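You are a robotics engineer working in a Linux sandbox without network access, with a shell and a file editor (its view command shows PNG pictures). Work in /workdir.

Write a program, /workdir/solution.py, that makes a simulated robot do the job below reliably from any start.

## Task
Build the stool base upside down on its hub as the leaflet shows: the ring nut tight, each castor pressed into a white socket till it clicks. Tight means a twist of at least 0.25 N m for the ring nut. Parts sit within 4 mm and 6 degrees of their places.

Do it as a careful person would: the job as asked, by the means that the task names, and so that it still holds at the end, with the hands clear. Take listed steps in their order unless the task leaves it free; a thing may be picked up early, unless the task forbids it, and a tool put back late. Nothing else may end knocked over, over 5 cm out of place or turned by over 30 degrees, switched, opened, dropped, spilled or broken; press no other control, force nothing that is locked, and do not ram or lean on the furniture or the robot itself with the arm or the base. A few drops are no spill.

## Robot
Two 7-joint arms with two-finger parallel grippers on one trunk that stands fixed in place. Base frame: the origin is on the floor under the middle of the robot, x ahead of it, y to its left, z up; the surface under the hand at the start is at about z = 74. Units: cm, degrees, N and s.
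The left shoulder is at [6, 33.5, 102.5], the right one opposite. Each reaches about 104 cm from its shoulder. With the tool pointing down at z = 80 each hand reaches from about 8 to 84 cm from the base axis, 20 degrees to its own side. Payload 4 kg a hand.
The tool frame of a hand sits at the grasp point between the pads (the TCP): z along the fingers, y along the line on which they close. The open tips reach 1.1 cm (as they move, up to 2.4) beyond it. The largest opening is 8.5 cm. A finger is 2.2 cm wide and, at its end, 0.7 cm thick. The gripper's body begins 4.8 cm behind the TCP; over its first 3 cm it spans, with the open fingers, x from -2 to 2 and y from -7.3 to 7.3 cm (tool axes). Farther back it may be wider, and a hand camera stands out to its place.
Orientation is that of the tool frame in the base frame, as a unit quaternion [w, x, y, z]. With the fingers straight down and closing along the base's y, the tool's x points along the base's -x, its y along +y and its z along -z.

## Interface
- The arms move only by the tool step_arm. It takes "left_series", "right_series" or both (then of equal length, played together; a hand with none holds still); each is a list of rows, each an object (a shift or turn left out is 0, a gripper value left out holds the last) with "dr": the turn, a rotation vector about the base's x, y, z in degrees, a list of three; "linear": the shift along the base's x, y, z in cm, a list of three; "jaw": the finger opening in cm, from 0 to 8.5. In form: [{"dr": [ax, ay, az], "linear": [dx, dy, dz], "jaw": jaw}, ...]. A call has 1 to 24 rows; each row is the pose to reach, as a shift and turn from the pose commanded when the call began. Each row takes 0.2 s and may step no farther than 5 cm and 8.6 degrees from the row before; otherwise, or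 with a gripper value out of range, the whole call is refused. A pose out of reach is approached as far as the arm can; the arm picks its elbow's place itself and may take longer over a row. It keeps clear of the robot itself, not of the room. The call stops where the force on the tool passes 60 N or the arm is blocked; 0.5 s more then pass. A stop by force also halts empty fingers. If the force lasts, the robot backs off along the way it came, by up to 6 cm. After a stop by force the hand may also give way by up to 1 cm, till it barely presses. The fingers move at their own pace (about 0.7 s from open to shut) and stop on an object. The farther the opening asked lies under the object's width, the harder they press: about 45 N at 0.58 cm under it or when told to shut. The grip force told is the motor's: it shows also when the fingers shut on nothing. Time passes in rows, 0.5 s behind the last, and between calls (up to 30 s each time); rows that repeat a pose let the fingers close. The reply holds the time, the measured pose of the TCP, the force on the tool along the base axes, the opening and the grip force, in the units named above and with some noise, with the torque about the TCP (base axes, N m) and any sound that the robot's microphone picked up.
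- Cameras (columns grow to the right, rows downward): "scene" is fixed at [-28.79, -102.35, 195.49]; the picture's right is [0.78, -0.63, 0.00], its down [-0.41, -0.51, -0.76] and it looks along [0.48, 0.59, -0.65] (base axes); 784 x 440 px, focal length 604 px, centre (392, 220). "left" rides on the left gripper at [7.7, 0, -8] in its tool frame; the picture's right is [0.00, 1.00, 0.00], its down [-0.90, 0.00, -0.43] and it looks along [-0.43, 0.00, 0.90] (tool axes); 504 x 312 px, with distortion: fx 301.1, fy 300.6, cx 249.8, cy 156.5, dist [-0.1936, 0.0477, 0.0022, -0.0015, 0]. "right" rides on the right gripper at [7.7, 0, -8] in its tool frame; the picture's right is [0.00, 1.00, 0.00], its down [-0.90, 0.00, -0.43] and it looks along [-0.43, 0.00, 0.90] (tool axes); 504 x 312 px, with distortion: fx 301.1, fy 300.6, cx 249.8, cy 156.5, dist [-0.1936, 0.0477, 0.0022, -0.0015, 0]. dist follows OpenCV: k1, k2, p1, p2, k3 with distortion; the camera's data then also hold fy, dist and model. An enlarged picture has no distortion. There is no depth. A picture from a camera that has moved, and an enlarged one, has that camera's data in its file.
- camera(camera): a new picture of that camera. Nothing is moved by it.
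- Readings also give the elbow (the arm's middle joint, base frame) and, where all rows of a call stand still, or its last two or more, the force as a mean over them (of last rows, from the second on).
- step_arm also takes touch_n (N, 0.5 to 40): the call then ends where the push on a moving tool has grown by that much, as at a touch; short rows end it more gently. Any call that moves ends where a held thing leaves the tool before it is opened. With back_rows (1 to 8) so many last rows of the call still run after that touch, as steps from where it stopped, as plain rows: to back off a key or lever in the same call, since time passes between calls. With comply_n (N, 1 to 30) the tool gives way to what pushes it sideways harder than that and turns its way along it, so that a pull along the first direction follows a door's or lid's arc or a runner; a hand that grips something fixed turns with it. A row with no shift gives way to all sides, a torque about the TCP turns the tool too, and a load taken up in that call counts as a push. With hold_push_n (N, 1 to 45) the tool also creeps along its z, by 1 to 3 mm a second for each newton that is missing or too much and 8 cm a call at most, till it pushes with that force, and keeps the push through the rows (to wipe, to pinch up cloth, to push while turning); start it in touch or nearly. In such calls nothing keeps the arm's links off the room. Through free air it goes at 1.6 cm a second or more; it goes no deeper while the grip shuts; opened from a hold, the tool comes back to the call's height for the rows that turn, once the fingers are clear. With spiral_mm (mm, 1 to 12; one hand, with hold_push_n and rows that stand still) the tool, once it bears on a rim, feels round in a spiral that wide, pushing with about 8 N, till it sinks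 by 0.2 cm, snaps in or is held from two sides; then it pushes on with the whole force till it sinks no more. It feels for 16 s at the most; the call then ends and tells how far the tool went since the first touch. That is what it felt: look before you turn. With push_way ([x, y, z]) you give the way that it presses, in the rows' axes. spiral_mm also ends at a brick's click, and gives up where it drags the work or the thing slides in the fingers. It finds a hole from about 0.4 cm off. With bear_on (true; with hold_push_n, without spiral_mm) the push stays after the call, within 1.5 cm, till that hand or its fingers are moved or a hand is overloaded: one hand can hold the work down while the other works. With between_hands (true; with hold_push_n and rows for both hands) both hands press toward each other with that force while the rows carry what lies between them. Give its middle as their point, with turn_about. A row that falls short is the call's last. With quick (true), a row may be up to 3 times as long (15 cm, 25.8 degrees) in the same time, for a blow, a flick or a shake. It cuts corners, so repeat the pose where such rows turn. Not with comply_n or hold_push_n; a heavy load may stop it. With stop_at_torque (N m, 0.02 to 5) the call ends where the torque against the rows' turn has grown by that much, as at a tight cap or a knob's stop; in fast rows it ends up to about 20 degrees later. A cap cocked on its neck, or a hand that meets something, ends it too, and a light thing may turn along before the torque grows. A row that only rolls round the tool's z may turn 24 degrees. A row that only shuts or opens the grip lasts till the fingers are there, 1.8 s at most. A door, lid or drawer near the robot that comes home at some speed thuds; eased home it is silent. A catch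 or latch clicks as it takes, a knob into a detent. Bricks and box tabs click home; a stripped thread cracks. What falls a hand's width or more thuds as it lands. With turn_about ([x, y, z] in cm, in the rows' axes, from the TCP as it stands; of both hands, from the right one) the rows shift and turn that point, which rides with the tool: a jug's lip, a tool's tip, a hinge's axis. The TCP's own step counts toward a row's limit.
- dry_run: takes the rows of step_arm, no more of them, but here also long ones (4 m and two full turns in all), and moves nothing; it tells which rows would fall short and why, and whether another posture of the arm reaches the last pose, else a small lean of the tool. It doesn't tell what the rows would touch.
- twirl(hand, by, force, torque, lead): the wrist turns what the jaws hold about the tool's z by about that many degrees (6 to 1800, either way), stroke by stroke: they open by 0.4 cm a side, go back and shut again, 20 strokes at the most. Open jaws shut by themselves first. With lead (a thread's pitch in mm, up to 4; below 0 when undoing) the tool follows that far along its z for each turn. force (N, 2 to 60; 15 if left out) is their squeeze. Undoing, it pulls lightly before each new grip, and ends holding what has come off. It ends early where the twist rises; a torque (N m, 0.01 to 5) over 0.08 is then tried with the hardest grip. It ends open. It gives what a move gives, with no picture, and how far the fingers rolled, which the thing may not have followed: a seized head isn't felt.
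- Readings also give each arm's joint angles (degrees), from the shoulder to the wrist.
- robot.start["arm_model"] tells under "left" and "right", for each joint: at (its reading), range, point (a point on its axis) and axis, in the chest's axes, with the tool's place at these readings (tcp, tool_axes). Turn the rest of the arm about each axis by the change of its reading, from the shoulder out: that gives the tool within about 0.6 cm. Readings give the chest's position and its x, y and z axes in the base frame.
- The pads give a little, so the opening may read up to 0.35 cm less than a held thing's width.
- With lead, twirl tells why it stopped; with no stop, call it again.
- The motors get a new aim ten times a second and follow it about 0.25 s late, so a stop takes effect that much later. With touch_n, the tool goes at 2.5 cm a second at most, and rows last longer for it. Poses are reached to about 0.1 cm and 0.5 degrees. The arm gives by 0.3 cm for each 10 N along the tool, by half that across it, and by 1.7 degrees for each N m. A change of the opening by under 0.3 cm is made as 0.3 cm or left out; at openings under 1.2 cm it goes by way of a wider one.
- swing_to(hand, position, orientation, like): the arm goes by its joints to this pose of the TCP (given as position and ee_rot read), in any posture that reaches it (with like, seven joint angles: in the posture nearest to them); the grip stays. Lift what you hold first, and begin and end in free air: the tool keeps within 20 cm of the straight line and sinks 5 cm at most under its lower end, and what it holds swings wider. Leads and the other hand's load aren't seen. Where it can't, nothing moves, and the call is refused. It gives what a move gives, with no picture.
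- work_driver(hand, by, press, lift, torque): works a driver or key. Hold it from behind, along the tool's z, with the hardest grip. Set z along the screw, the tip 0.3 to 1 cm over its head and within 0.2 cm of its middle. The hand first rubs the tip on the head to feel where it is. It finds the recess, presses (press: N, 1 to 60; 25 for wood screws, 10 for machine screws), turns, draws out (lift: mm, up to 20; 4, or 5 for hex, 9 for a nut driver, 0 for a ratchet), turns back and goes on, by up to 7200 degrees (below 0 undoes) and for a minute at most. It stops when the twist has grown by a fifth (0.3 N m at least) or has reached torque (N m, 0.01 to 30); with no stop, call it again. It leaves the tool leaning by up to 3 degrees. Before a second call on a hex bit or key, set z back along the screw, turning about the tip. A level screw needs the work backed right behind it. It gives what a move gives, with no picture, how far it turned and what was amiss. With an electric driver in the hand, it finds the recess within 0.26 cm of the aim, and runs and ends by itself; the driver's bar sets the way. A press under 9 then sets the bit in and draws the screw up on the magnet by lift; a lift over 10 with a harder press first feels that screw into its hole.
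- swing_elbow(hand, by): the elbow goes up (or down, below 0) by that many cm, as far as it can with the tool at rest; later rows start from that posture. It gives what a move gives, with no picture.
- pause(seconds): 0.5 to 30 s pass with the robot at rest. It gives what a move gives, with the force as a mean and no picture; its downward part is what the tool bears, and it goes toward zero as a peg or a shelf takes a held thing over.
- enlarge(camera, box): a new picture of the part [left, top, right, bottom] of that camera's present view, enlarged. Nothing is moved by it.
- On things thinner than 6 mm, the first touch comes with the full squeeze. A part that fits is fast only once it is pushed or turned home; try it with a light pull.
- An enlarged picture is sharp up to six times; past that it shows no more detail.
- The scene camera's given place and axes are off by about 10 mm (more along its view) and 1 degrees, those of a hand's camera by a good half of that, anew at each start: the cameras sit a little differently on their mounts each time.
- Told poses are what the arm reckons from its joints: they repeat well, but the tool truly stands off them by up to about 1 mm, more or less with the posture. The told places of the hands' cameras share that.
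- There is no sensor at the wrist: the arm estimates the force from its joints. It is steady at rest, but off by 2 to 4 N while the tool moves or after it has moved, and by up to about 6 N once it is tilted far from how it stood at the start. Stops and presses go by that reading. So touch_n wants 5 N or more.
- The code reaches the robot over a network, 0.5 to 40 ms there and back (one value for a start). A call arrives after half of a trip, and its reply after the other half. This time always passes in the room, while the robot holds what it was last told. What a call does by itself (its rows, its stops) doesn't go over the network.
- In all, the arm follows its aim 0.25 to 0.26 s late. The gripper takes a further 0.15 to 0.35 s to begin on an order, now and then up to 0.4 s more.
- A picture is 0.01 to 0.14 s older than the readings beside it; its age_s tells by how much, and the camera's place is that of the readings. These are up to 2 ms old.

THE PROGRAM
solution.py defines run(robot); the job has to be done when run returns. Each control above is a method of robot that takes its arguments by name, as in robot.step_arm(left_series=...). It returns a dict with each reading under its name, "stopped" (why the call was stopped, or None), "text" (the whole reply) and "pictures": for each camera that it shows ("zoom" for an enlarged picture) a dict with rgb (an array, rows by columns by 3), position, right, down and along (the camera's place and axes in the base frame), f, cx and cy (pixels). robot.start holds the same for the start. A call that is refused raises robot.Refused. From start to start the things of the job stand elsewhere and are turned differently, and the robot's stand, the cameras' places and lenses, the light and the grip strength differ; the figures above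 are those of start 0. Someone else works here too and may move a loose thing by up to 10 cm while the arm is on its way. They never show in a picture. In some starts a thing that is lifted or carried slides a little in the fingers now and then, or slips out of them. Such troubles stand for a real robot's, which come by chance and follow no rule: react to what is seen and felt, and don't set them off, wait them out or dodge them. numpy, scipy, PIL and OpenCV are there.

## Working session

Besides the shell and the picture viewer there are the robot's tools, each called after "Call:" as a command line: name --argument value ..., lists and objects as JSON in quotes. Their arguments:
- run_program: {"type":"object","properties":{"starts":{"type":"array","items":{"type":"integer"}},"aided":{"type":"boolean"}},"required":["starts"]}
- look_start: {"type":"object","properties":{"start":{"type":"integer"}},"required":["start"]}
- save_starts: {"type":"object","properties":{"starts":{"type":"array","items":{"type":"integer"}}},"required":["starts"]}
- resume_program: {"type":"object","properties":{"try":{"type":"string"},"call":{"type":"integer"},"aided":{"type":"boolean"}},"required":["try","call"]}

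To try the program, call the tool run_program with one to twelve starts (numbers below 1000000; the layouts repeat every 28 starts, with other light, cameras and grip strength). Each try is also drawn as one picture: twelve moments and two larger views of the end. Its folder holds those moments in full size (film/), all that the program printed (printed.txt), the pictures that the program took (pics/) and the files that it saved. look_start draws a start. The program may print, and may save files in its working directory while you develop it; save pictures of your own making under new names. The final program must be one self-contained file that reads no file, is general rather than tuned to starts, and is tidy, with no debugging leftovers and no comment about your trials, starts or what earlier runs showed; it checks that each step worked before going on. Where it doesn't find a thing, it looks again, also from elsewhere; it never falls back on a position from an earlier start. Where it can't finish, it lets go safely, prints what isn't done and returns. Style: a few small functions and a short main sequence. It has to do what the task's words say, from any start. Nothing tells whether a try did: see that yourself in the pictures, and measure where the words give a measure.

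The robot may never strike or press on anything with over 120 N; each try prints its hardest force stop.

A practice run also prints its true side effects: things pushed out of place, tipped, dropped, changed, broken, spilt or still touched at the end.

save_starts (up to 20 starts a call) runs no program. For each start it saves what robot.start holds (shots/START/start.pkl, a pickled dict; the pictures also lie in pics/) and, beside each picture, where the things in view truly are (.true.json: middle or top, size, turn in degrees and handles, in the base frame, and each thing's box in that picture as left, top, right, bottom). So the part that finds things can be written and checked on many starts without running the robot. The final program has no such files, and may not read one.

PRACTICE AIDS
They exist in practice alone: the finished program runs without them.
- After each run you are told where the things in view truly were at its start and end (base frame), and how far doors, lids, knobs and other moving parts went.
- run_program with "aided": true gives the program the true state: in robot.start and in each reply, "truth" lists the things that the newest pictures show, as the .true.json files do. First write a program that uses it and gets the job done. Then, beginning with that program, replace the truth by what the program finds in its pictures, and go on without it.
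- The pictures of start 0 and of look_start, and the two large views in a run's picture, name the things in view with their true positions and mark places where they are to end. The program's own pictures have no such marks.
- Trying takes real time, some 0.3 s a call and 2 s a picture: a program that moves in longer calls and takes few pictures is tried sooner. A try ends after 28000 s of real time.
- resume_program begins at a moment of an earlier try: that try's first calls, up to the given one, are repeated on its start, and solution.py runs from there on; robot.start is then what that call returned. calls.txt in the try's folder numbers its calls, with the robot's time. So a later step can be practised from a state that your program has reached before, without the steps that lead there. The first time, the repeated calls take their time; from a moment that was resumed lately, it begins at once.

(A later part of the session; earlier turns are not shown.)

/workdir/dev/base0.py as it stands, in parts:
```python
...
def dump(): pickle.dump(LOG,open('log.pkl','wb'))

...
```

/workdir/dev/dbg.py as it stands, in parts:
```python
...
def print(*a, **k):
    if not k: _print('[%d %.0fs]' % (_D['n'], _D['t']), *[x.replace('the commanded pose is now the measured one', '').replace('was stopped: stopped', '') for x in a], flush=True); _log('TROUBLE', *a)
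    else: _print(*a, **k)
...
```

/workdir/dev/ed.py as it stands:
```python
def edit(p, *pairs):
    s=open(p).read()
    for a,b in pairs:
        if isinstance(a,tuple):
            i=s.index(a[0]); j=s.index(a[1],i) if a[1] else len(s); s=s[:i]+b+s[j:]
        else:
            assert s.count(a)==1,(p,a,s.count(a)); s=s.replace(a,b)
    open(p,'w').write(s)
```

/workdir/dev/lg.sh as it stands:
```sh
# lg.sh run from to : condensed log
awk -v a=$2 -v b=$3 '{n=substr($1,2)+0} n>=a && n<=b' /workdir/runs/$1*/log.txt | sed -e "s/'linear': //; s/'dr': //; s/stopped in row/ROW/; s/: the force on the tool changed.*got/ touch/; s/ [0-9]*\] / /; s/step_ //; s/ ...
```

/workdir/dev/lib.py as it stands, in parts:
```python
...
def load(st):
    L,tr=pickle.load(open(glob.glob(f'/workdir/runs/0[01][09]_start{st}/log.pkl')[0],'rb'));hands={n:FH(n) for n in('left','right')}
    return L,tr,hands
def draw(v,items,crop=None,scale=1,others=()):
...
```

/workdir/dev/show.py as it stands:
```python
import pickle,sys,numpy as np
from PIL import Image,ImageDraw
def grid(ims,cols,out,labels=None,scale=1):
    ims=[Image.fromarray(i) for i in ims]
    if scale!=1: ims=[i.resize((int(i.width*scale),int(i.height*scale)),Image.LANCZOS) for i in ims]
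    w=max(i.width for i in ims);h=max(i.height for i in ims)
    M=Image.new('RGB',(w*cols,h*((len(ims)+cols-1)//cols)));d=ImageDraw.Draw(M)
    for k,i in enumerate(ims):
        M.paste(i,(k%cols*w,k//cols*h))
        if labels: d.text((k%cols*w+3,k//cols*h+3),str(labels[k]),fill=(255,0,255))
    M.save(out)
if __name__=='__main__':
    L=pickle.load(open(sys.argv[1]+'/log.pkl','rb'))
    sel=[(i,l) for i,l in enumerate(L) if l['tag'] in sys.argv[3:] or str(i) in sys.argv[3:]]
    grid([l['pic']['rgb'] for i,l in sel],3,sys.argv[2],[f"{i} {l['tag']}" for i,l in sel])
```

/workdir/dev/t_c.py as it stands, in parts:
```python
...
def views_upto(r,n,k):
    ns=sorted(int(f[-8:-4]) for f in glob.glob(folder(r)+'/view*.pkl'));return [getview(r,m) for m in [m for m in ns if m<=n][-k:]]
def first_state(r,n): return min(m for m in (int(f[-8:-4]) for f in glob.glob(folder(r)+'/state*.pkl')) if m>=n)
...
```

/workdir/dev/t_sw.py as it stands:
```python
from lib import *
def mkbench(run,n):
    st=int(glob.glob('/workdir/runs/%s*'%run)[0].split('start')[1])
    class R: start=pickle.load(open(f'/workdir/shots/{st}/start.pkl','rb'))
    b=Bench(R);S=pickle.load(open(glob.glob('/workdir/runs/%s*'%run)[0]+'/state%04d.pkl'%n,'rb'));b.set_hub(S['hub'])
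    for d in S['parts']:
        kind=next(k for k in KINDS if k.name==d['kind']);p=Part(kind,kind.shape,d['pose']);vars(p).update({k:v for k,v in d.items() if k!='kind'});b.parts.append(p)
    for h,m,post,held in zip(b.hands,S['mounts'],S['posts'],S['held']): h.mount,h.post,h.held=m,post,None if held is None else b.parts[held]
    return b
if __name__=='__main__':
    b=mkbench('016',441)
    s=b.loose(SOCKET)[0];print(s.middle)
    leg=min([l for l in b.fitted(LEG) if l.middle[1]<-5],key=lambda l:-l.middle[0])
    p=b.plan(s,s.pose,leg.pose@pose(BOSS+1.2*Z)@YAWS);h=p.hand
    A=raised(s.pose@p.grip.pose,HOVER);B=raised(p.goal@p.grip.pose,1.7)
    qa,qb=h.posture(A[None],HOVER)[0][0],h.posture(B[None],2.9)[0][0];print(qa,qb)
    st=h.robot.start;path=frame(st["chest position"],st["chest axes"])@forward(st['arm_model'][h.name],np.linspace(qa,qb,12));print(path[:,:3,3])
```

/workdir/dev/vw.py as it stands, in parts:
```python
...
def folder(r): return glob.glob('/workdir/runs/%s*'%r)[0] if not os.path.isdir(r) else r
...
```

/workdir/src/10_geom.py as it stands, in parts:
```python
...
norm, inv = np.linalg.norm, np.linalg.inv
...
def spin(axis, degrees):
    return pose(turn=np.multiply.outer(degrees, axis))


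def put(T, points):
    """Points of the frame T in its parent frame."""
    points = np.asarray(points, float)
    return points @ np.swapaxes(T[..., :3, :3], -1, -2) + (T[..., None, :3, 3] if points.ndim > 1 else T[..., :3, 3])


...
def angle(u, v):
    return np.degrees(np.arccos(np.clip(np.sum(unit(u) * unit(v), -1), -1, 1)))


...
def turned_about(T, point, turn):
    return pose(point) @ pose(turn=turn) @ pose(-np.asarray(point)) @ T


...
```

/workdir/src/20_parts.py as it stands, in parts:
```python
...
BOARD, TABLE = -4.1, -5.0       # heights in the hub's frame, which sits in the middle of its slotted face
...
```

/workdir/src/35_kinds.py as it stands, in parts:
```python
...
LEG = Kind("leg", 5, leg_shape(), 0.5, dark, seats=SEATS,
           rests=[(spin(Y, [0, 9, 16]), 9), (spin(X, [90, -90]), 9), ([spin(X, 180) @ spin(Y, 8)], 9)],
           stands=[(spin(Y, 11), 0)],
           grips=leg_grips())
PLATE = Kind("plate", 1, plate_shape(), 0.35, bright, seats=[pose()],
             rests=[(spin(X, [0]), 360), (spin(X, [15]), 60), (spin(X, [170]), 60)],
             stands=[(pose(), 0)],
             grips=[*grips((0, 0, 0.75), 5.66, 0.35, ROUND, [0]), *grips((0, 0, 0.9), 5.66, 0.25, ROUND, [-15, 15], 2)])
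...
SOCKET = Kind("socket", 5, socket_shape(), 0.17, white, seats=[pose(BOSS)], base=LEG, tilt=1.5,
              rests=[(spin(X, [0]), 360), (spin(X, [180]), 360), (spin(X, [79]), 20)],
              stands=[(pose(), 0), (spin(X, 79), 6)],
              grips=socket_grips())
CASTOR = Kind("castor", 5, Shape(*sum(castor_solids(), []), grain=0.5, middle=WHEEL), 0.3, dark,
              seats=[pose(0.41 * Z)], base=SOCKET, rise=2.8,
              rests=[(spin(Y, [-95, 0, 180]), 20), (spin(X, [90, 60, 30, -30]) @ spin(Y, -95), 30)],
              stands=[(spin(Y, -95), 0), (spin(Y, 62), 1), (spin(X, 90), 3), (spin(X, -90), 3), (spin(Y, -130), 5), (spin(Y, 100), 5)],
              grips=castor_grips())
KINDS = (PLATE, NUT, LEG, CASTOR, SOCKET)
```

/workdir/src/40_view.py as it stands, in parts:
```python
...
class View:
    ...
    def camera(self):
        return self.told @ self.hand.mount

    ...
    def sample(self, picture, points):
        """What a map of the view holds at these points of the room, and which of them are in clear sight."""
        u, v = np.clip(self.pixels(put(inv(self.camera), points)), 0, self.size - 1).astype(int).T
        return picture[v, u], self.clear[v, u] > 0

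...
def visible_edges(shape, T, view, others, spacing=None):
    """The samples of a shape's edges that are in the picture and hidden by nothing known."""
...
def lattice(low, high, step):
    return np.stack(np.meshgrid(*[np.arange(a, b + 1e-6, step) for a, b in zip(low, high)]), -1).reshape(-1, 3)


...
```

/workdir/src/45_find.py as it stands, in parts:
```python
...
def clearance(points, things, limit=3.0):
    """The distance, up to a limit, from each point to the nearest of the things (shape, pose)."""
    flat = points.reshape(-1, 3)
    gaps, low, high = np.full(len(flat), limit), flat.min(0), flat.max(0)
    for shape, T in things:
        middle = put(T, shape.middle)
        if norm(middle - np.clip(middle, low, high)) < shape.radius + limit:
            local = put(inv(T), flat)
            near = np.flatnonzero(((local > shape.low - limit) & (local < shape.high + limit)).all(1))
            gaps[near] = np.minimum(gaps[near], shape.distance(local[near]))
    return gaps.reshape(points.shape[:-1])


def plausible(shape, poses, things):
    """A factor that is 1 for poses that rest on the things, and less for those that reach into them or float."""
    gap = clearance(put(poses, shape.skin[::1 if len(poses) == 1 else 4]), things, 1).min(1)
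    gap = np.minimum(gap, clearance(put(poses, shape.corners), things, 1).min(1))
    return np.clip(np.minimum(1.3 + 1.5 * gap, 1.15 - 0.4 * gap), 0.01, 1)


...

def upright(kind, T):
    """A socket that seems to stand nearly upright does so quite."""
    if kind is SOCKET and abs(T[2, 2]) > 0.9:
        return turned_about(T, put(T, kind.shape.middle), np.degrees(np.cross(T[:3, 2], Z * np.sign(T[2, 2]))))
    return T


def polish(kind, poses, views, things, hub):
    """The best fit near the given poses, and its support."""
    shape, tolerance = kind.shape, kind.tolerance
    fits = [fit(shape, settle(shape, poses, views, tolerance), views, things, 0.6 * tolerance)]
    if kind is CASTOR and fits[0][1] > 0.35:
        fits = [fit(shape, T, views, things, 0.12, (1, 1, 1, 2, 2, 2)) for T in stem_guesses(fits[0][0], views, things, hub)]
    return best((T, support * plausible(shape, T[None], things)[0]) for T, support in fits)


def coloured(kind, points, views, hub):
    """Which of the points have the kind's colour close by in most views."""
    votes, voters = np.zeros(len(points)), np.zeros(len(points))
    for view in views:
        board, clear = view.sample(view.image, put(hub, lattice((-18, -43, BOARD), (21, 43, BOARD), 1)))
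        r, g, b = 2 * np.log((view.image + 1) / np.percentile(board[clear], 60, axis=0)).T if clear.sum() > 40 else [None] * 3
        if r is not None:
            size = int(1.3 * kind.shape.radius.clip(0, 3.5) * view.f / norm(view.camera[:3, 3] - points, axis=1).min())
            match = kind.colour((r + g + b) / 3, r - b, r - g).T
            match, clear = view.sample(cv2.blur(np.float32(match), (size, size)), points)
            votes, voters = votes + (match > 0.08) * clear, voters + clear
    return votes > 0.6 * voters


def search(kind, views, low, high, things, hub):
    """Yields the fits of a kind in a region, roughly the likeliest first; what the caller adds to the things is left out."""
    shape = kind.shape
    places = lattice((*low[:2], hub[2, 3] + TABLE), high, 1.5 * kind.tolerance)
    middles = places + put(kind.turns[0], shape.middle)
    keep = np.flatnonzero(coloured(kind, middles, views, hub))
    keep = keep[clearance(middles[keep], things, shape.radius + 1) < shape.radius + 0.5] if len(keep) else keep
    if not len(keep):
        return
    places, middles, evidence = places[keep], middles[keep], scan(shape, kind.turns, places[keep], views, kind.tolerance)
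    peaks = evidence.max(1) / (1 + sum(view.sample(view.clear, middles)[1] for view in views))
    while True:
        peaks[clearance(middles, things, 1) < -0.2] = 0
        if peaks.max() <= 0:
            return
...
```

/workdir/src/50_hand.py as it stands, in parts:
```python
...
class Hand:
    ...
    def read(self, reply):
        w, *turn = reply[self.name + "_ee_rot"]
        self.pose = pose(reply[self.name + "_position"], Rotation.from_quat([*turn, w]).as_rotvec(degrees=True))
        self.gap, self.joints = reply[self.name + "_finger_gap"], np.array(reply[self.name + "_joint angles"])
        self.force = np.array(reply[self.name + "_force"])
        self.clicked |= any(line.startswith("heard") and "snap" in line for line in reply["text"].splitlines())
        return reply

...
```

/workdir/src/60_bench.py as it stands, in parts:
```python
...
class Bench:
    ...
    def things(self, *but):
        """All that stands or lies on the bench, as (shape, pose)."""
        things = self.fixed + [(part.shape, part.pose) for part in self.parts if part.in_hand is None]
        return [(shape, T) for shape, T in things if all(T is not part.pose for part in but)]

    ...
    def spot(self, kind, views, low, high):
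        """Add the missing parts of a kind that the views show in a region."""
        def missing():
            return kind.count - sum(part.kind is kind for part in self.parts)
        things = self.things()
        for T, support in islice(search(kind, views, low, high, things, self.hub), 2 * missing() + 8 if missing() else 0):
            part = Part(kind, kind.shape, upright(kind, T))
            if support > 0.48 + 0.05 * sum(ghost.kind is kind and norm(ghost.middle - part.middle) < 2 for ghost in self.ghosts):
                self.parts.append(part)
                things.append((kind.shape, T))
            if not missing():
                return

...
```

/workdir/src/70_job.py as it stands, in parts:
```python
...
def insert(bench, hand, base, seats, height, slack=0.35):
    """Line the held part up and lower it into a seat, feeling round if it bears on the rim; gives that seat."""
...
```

```bash
cd /workdir; python3 - <<'EOF'
import sys; sys.path.insert(0,'dev')
from ed import edit
edit('src/45_find.py',
 (('def upright(kind, T):','def polish'),'''def tidied(kind, T):
    """A socket that seems to stand nearly upright does so quite; a lying one, being round, is taken to lie on its -y side."""
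    if kind is not SOCKET:
        return T
    if abs(T[2, 2]) > 0.9:
        return turned_about(T, put(T, kind.shape.middle), np.degrees(np.cross(T[:3, 2], Z * np.sign(T[2, 2]))))
    return T @ spin(Z, -np.degrees(np.arctan2(T[2, 0], T[2, 1])))


'''),
 (('def coloured(kind','def search'),'''def colour_maps(kind, views, hub):
    """For each view that has the board in it: the view, and where it shows the kind's colour as judged against the board's."""
    for view in views:
        board, clear = view.sample(view.image, put(hub, lattice((-18, -43, BOARD), (21, 43, BOARD), 1)))
        if clear.sum() > 40:
            r, g, b = np.moveaxis(2 * np.log((view.image + 1) / np.percentile(board[clear], 60, axis=0)), 2, 0)
            yield view, np.float32(kind.colour((r + g + b) / 3, r - b, r - g))


def coloured(kind, points, maps):
    """Which of the points have the kind's colour close by in most views."""
    votes, voters = np.zeros(len(points)), np.zeros(len(points))
    for view, match in maps:
        size = int(1.3 * kind.shape.radius.clip(0, 3.5) * view.f / norm(view.camera[:3, 3] - points, axis=1).min())
        match, clear = view.sample(cv2.blur(match, (size, size)), points)
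        votes, voters = votes + (match > 0.08) * clear, voters + clear
    return votes > 0.6 * voters


def colour_share(kind, T, maps):
    """How much of a part at this pose has the kind's colour in the views."""
    match, clear = np.hstack([view.sample(match, put(T, kind.shape.skin)) for view, match in maps])
    return match @ clear / (clear.sum() + 1)


'''),
 ("    keep = np.flatnonzero(coloured(kind, middles, views, hub))\n","    maps = list(colour_maps(kind, views, hub))\n    keep = np.flatnonzero(coloured(kind, middles, maps))\n"))
s=open('src/60_bench.py').read().replace('upright(','tidied(');open('src/60_bench.py','w').write(s)
EOF
cd dev; cat > t_k.py <<'EOF'
from t_c import *
import json,re
def truth(s):
    return [t for t in json.load(open(glob.glob('/workdir/shots/%d/pics/*scene*true.json'%s)[0]))]
out=[]
for r in sys.argv[2:]:
    s=int(r.split('start')[1]);log=open(folder(r)+'/log.txt').read()
    ns=sorted({int(m) for m in re.findall(r'\[(\d+) \S+ \d+\] spot leg',log)})
    for j,n in enumerate(ns[:5]):
        b=mkbench(r,first_state(r,n));vs=views_upto(r,n,3 if j else 8)
        if not j:
            for v in vs: v.hand.mount=b.hands[v.hand.name=='right'].mount
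        known=list(b.parts);at=b.hub[:3,3]
        for k in KINDS:
            b.parts=[p for p in known if p.fitted or KINDS.index(p.kind)<KINDS.index(k) or j and p.kind is not k];things=b.things();maps=list(colour_maps(k,vs,b.hub))
            if j: c=vs[2].camera;spot=c[:3,3]+38*c[:3,2];lo,hi=spot-(19,19,0),spot+(19,19,7.5)
            else: lo,hi=at+(-25,-62,0),at+(24,55,TABLE+k.rise)
            for T,sup in islice(search(k,vs,lo,hi,things,b.hub),k.count+5):
                m=put(T,k.shape.middle);d=min([norm(m-p.middle) for p in known if p.kind is k],default=99)
                if sup>.35: out.append((r,n,j,k.name,m,sup,colour_share(k,T,maps),d,T))
                if sup>.6 or sup>.48 and k is not LEG: things.append((k.shape,T))
pickle.dump(out,open('/tmp/cand%s.pkl'%sys.argv[1],'wb'))
EOF
(python3 t_k.py a 024_start1 024_start3 024_start5 024_start9 021_start0 021_start7 2>&1 | tail -5) & (python3 t_k.py b 024_start4 024_start8 024_start10 024_start11 021_start2 021_start6 2>&1 | tail -5); wait
```

```text
(no output)
```

```bash
cd /workdir/dev; cat > t_m.py <<'EOF'
from lib import *
C=sum([pickle.load(open('/tmp/cand%s.pkl'%k,'rb')) for k in 'ab'],[])
for k in KINDS:
  for j in (0,1):
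    R=[c for c in C if c[3]==k.name and bool(c[2])==j]
    T=sorted((c[5],c[6]) for c in R if c[7]<1);F=sorted(((c[5],c[6],c[7]) for c in R if c[7]>=1),reverse=True)
    if R:
        print(k.name,'round' if j else 'survey','true',len(T),' '.join('%.0f/%.0f'%(100*a,100*b) for a,b in T[:9]),'| low colour',np.sort([b for a,b in T])[:5].round(2))
        print('      other',len(F),' '.join('%.0f/%.0f%s'%(100*a,100*b,'n' if d<4 else '') for a,b,d in F[:26]))
EOF
python3 t_m.py
```

```text
plate survey true 12 72/95 76/88 77/97 77/98 81/92 83/90 83/98 84/97 84/96 | low colour [0.88 0.9  0.92 0.92 0.94]
      other 32 65/87 64/89 63/89 61/85 61/89 61/88 59/84 59/86 59/85 58/84 58/87 57/87 57/81 57/81 56/87 55/81 46/85 42/69 42/83 41/68 40/70 40/70 39/67 39/64 38/69 38/61
plate round true 1 87/93 | low colour [0.93]
      other 30 56/72 54/76 54/75 54/74 53/75 53/69 52/99 52/58 51/74 50/76 49/90 47/78 45/96 45/71 43/75 42/77 42/75 41/71 40/87 40/77 39/96 39/50 38/62 38/77 37/84 37/93
ring nut survey true 12 70/77 81/71 82/70 82/72 87/70 87/76 91/73 91/75 93/70 | low colour [0.7  0.7  0.7  0.71 0.71]
      other 32 52/59n 48/57n 45/3 45/58n 44/2 42/1 41/0 40/43n 40/3 40/8 39/6 39/0 39/6 39/0 39/0 38/11 38/0 38/1 38/2 37/7 37/26n 37/1 37/1 36/49n 36/3 36/2
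ring nut round true 3 94/65 97/71 97/78 | low colour [0.65 0.71 0.78]
      other 28 49/9 47/0 47/0 47/0 46/0 45/0 45/0 43/0 43/0 43/34 42/0 42/69n 41/49n 41/0 41/0 40/70n 39/13 39/56n 38/1 37/54n 37/0 37/52n 37/25 36/55n 36/25 36/29n
leg survey true 59 38/56 44/50 47/50 48/67 50/19 54/58 57/52 67/66 68/64 | low colour [0.19 0.5  0.5  0.52 0.52]
      other 37 87/71 87/68 80/69 69/48 66/56 61/37n 61/21 57/40 55/10 52/17 51/39 50/14 49/63 49/62 48/47n 48/42 46/62 45/81 45/48 41/62n 41/73 41/47 40/47 40/62 39/74 39/55
leg round true 14 66/73 68/42 82/71 82/62 83/70 83/69 83/73 84/58 85/56 | low colour [0.42 0.56 0.56 0.58 0.62]
      other 108 87/64 51/35 49/7 49/38 48/6 48/51 48/0 48/24 47/47 47/13n 47/40n 47/24 47/38 46/2 46/3 46/24 46/38 45/23 45/8 44/11 44/1 44/55 43/10 43/2 43/12 43/39
castor survey true 58 50/28 51/23 52/21 53/62 53/55 55/23 55/26 57/57 59/56 | low colour [0.2  0.21 0.22 0.23 0.23]
      other 29 51/46 47/42 47/42 46/35 43/8 42/46 42/45 42/23 42/9 42/14 42/57 41/41 41/46 40/8 40/42 39/39 39/42 39/8 39/10 38/46 38/44 38/45 38/44 38/12n 37/10 37/34
castor round true 20 53/23 61/28 64/28 66/27 68/28 70/29 70/34 70/25 71/23 | low colour [0.23 0.23 0.23 0.25 0.25]
      other 53 74/32 58/24 58/29 52/56 52/20 51/20 50/40 48/31 47/8 47/18 46/41 46/13 45/8 44/0 44/27 44/14 44/40 44/19 43/22 43/11 42/1 42/50 41/14 41/9 41/42 41/30
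socket survey true 60 51/42 53/50 53/45 55/57 56/47 57/53 57/51 57/53 57/52 | low colour [0.32 0.35 0.38 0.39 0.41]
      other 27 61/48 56/30 55/37 55/49 55/33 53/53 51/42 51/41 51/22n 50/46 50/34 48/40 47/38 46/9n 45/42 43/44 42/43 42/44 42/24 41/35 39/39 39/66 39/42 38/34 37/39n 36/39
socket round true 13 53/45 57/42 57/52 61/58 61/59 63/57 63/58 64/49 65/45 | low colour [0.42 0.45 0.45 0.48 0.49]
      other 106 62/20 60/46 59/11 58/14n 55/41n 54/23 54/0 53/10 50/89 49/0 49/45n 49/7 49/5 47/47n 46/40 46/19 46/21 45/73 45/8 45/0 45/49n 45/15 45/26n 45/27 45/49 44/47n
```

```bash
cd /workdir/dev; cat > t_o.py <<'EOF'
from t_c import *
C=sum([pickle.load(open('/tmp/cand%s.pkl'%k,'rb')) for k in 'ab'],[]);ims=[];labs=[]
for k,cnt in ((SOCKET,14),(CASTOR,7),(PLATE,3),(LEG,0)):
  for r,n,j,_,m,sup,col,d,T in sorted((c for c in C if c[3]==k.name and c[7]>=1 and c[6]>.17),key=lambda c:-c[5])[:cnt]:
    b=mkbench(r,first_state(r,n));vs=views_upto(r,n,3 if j else 8)
    for v in vs: v.hand.mount=b.hands[v.hand.name=='right'].mount
    v=max(vs,key=lambda v:len(visible_edges(k.shape,T,v,b.fixed))*v.sample(v.clear,m[None])[1][0])
    ims.append(cv2.resize(draw(v,[(k.shape,T)],(m,k.shape.radius*1.3+1.5),3,b.fixed),(190,190),interpolation=cv2.INTER_AREA));labs.append('%s %.0f/%.0f z%.1f'%(k.name[:3],100*sup,100*col,m[2]))
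grid(ims,8,'../v/a.png',labs,1)
EOF
python3 t_o.py
```

```text
(no output)
```

View /workdir/v/a.png

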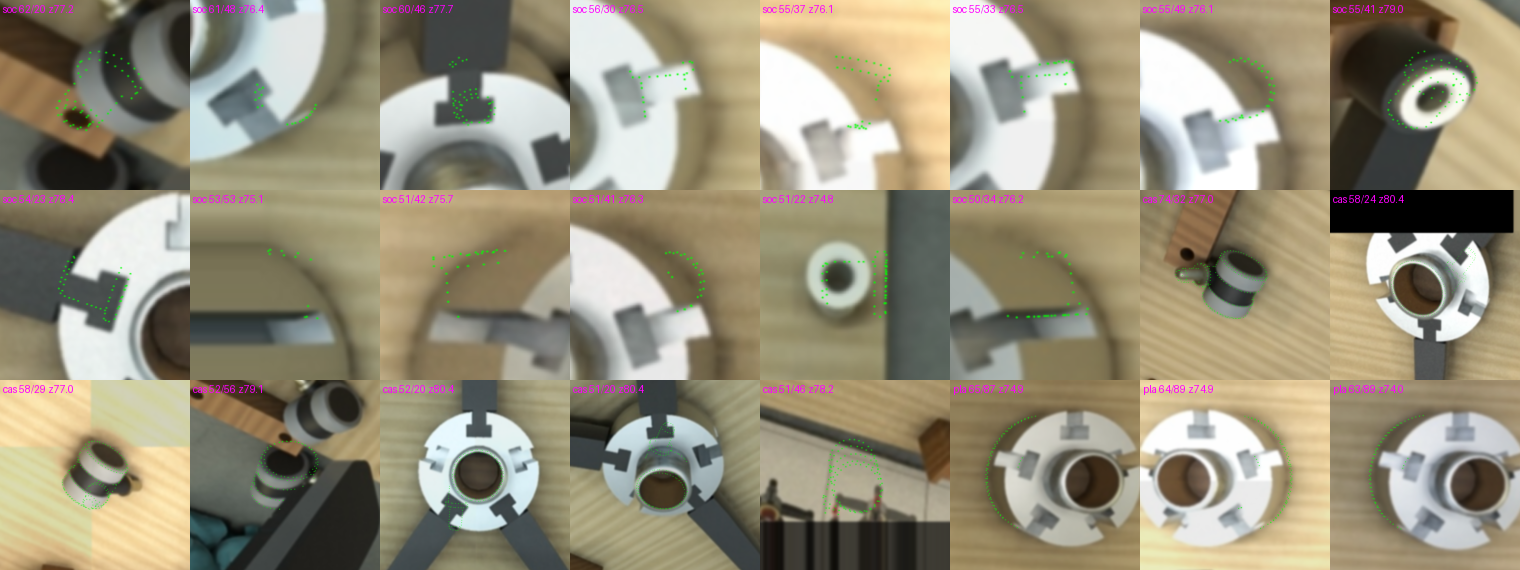

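```bash
cd /workdir/dev; cat > t_j.py <<'EOF'
from t_c import *
C=sum([pickle.load(open('/tmp/cand%s.pkl'%k,'rb')) for k in 'ab'],[])
for k,cnt in ((SOCKET,14),(CASTOR,7),(PLATE,3),(LEG,0)):
  for r,n,j,_,m,sup,col,d,T in sorted((c for c in C if c[3]==k.name and c[7]>=1 and c[6]>.17),key=lambda c:-c[5])[:cnt]:
    b=mkbench(r,first_state(r,n));print(k.name,'%.2f'%sup,put(inv(b.hub),m),int(angle(T[:3,2],Z)),'gap %.2f'%clearance(put(T,k.shape.skin),b.fixed).min(),plausible(k.shape,T[None],b.fixed))
EOF
python3 t_j.py
```

```text
socket 0.62 [ -3.06 -40.67  -1.78] 168 gap -0.52 [1.]
socket 0.61 [-3.08 -2.85 -2.58] 163 gap -0.56 [1.]
socket 0.60 [-3.31 -1.59 -1.31] 168 gap -0.95 [1.]
socket 0.56 [ 0.95 -3.86 -2.57] 87 gap -0.60 [1.]
socket 0.55 [ 2.98 -3.7  -2.88] 98 gap -0.85 [1.]
socket 0.55 [ 0.81 -4.06 -2.5 ] 86 gap -0.69 [1.]
socket 0.55 [ 2.73 -3.63 -2.91] 165 gap -0.96 [1.]
socket 0.55 [-15.46  -8.95   0.02] 69 gap -0.33 [1.]
socket 0.54 [ 1.7   3.86 -0.61] 89 gap -0.48 [1.]
socket 0.53 [ 3.22 -3.05 -3.93] 81 gap -0.92 [1.]
socket 0.51 [ 3.21  3.46 -3.41] 91 gap -0.90 [1.]
socket 0.51 [ 2.84 -3.57 -2.75] 172 gap -1.02 [0.01]
socket 0.51 [ 16.07 -43.85  -4.25] 86 gap -1.00 [1.]
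socket 0.50 [ 2.93 -3.64 -2.9 ] 90 gap -0.97 [1.]
castor 0.74 [ -9.38 -30.88  -2.  ] 141 gap 0.06 [1.]
castor 0.58 [-0.16  0.11  1.43] 88 gap -0.77 [1.]
castor 0.58 [ -9.11 -21.16  -2.01] 157 gap 0.03 [1.]
castor 0.52 [ -1.51 -44.12   0.12] 143 gap 0.09 [1.]
castor 0.52 [-0.14  0.22  1.39] 94 gap -0.96 [1.]
castor 0.51 [-0.12  0.24  1.39] 96 gap -0.92 [1.]
castor 0.51 [23.23 -7.74 -0.79] 122 gap 0.61 [1.]
plate 0.65 [ 0.09  0.63 -4.08] 9 gap -1.00 [1.]
plate 0.64 [-0.04 -0.81 -4.2 ] 13 gap -1.00 [1.]
plate 0.63 [ 0.1   0.84 -4.95] 172 gap -1.00 [1.]
```

```bash
cd /workdir; python3 - <<'EOF'
import sys; sys.path.insert(0,'dev')
from ed import edit
edit('src/45_find.py',("np.full(len(flat), limit)","np.full(len(flat), float(limit))"))
EOF
cd dev; (python3 t_k.py a 024_start1 024_start3 024_start5 024_start9 021_start0 021_start7 2>&1 | tail -5) & (python3 t_k.py b 024_start4 024_start8 024_start10 024_start11 021_start2 021_start6 2>&1 | tail -5); wait; python3 t_m.py
```

```text
Still running in the background as job /tmp/bash_jobs.1000/c79dcd18b76f (pid 6987).
```

```bash
cat /tmp/bash_jobs.1000/c79dcd18b76f/stdout /tmp/bash_jobs.1000/c79dcd18b76f/stderr
```

```text
plate survey true 12 74/96 75/88 76/98 77/98 83/92 83/90 83/97 83/96 85/92 | low colour [0.88 0.9  0.92 0.92 0.94]
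      other 13 42/69 40/69 39/62 39/67 39/66 38/59 38/67 38/60 38/70 37/74 37/70 36/60 35/69
plate round true 1 87/93 | low colour [0.93]
      other 20 49/75 48/73 46/100 45/95 45/72 43/95 42/98 41/77 41/66 40/76 39/92 38/51 38/73 37/78 37/77 36/71 36/90 36/91 35/74 35/93
ring nut survey true 12 69/77 82/70 82/71 82/72 87/70 88/76 90/73 92/76 93/69 | low colour [0.69 0.7  0.7  0.71 0.71]
      other 6 49/6 41/3 37/6 37/0 36/0 35/5
ring nut round true 3 94/65 97/71 97/78 | low colour [0.65 0.71 0.78]
      other 12 47/23 46/0 44/0 42/0 40/0 39/13 38/45n 38/25 37/8 37/3 37/11 35/53n
leg survey true 56 37/56 40/50 40/53 59/53 66/64 67/57 68/62 70/66 70/61 | low colour [0.5  0.52 0.53 0.53 0.53]
      other 28 87/71 87/68 80/69 74/50 74/56 61/37n 48/46 45/35n 45/47 41/66 41/48 41/63n 41/66 41/81 41/68n 41/45 41/54n 40/70 40/68 40/48 40/58 38/12n 38/47 38/75 37/43 36/52
leg round true 14 77/73 82/71 83/62 83/73 83/70 84/58 84/56 84/70 85/45 | low colour [0.45 0.56 0.56 0.58 0.62]
      other 38 86/65 44/32 44/36 43/6 42/29 42/1 42/9n 42/37 42/9 40/26 39/0 39/33 39/51 39/53 38/1 38/59 38/65 38/37 38/36 38/40 38/23 38/9 38/6 37/27 37/2 37/25
castor survey true 57 53/58 53/22 56/61 57/22 57/57 57/40 57/24 58/21 58/56 | low colour [0.2  0.21 0.22 0.22 0.24]
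      other 5 45/35 45/44 42/14 40/62 39/33
castor round true 20 58/24 65/26 67/26 67/33 69/22 71/30 71/25 71/26 72/23 | low colour [0.22 0.22 0.23 0.24 0.25]
      other 16 74/32 57/28 50/5 48/47 48/7 45/28 42/7 40/11 39/0 38/11 38/1 38/6 38/39 37/9 36/46 36/16
socket survey true 60 53/45 54/52 54/40 55/55 55/54 57/53 58/52 59/52 59/55 | low colour [0.31 0.35 0.38 0.39 0.4 ]
      other 3 40/38 40/38 39/7
socket round true 13 51/36 57/46 60/60 60/52 62/48 63/59 63/62 64/57 64/45 | low colour [0.36 0.45 0.46 0.48 0.49]
      other 61 50/5 48/47n 47/23 47/47n 45/64 44/40 44/46n 43/46n 43/14 43/38n 42/46n 42/0n 42/39 41/18 41/45n 41/49 41/37 41/5 41/51n 41/49 40/22 40/45n 40/37 40/16 40/46n 40/46n
```

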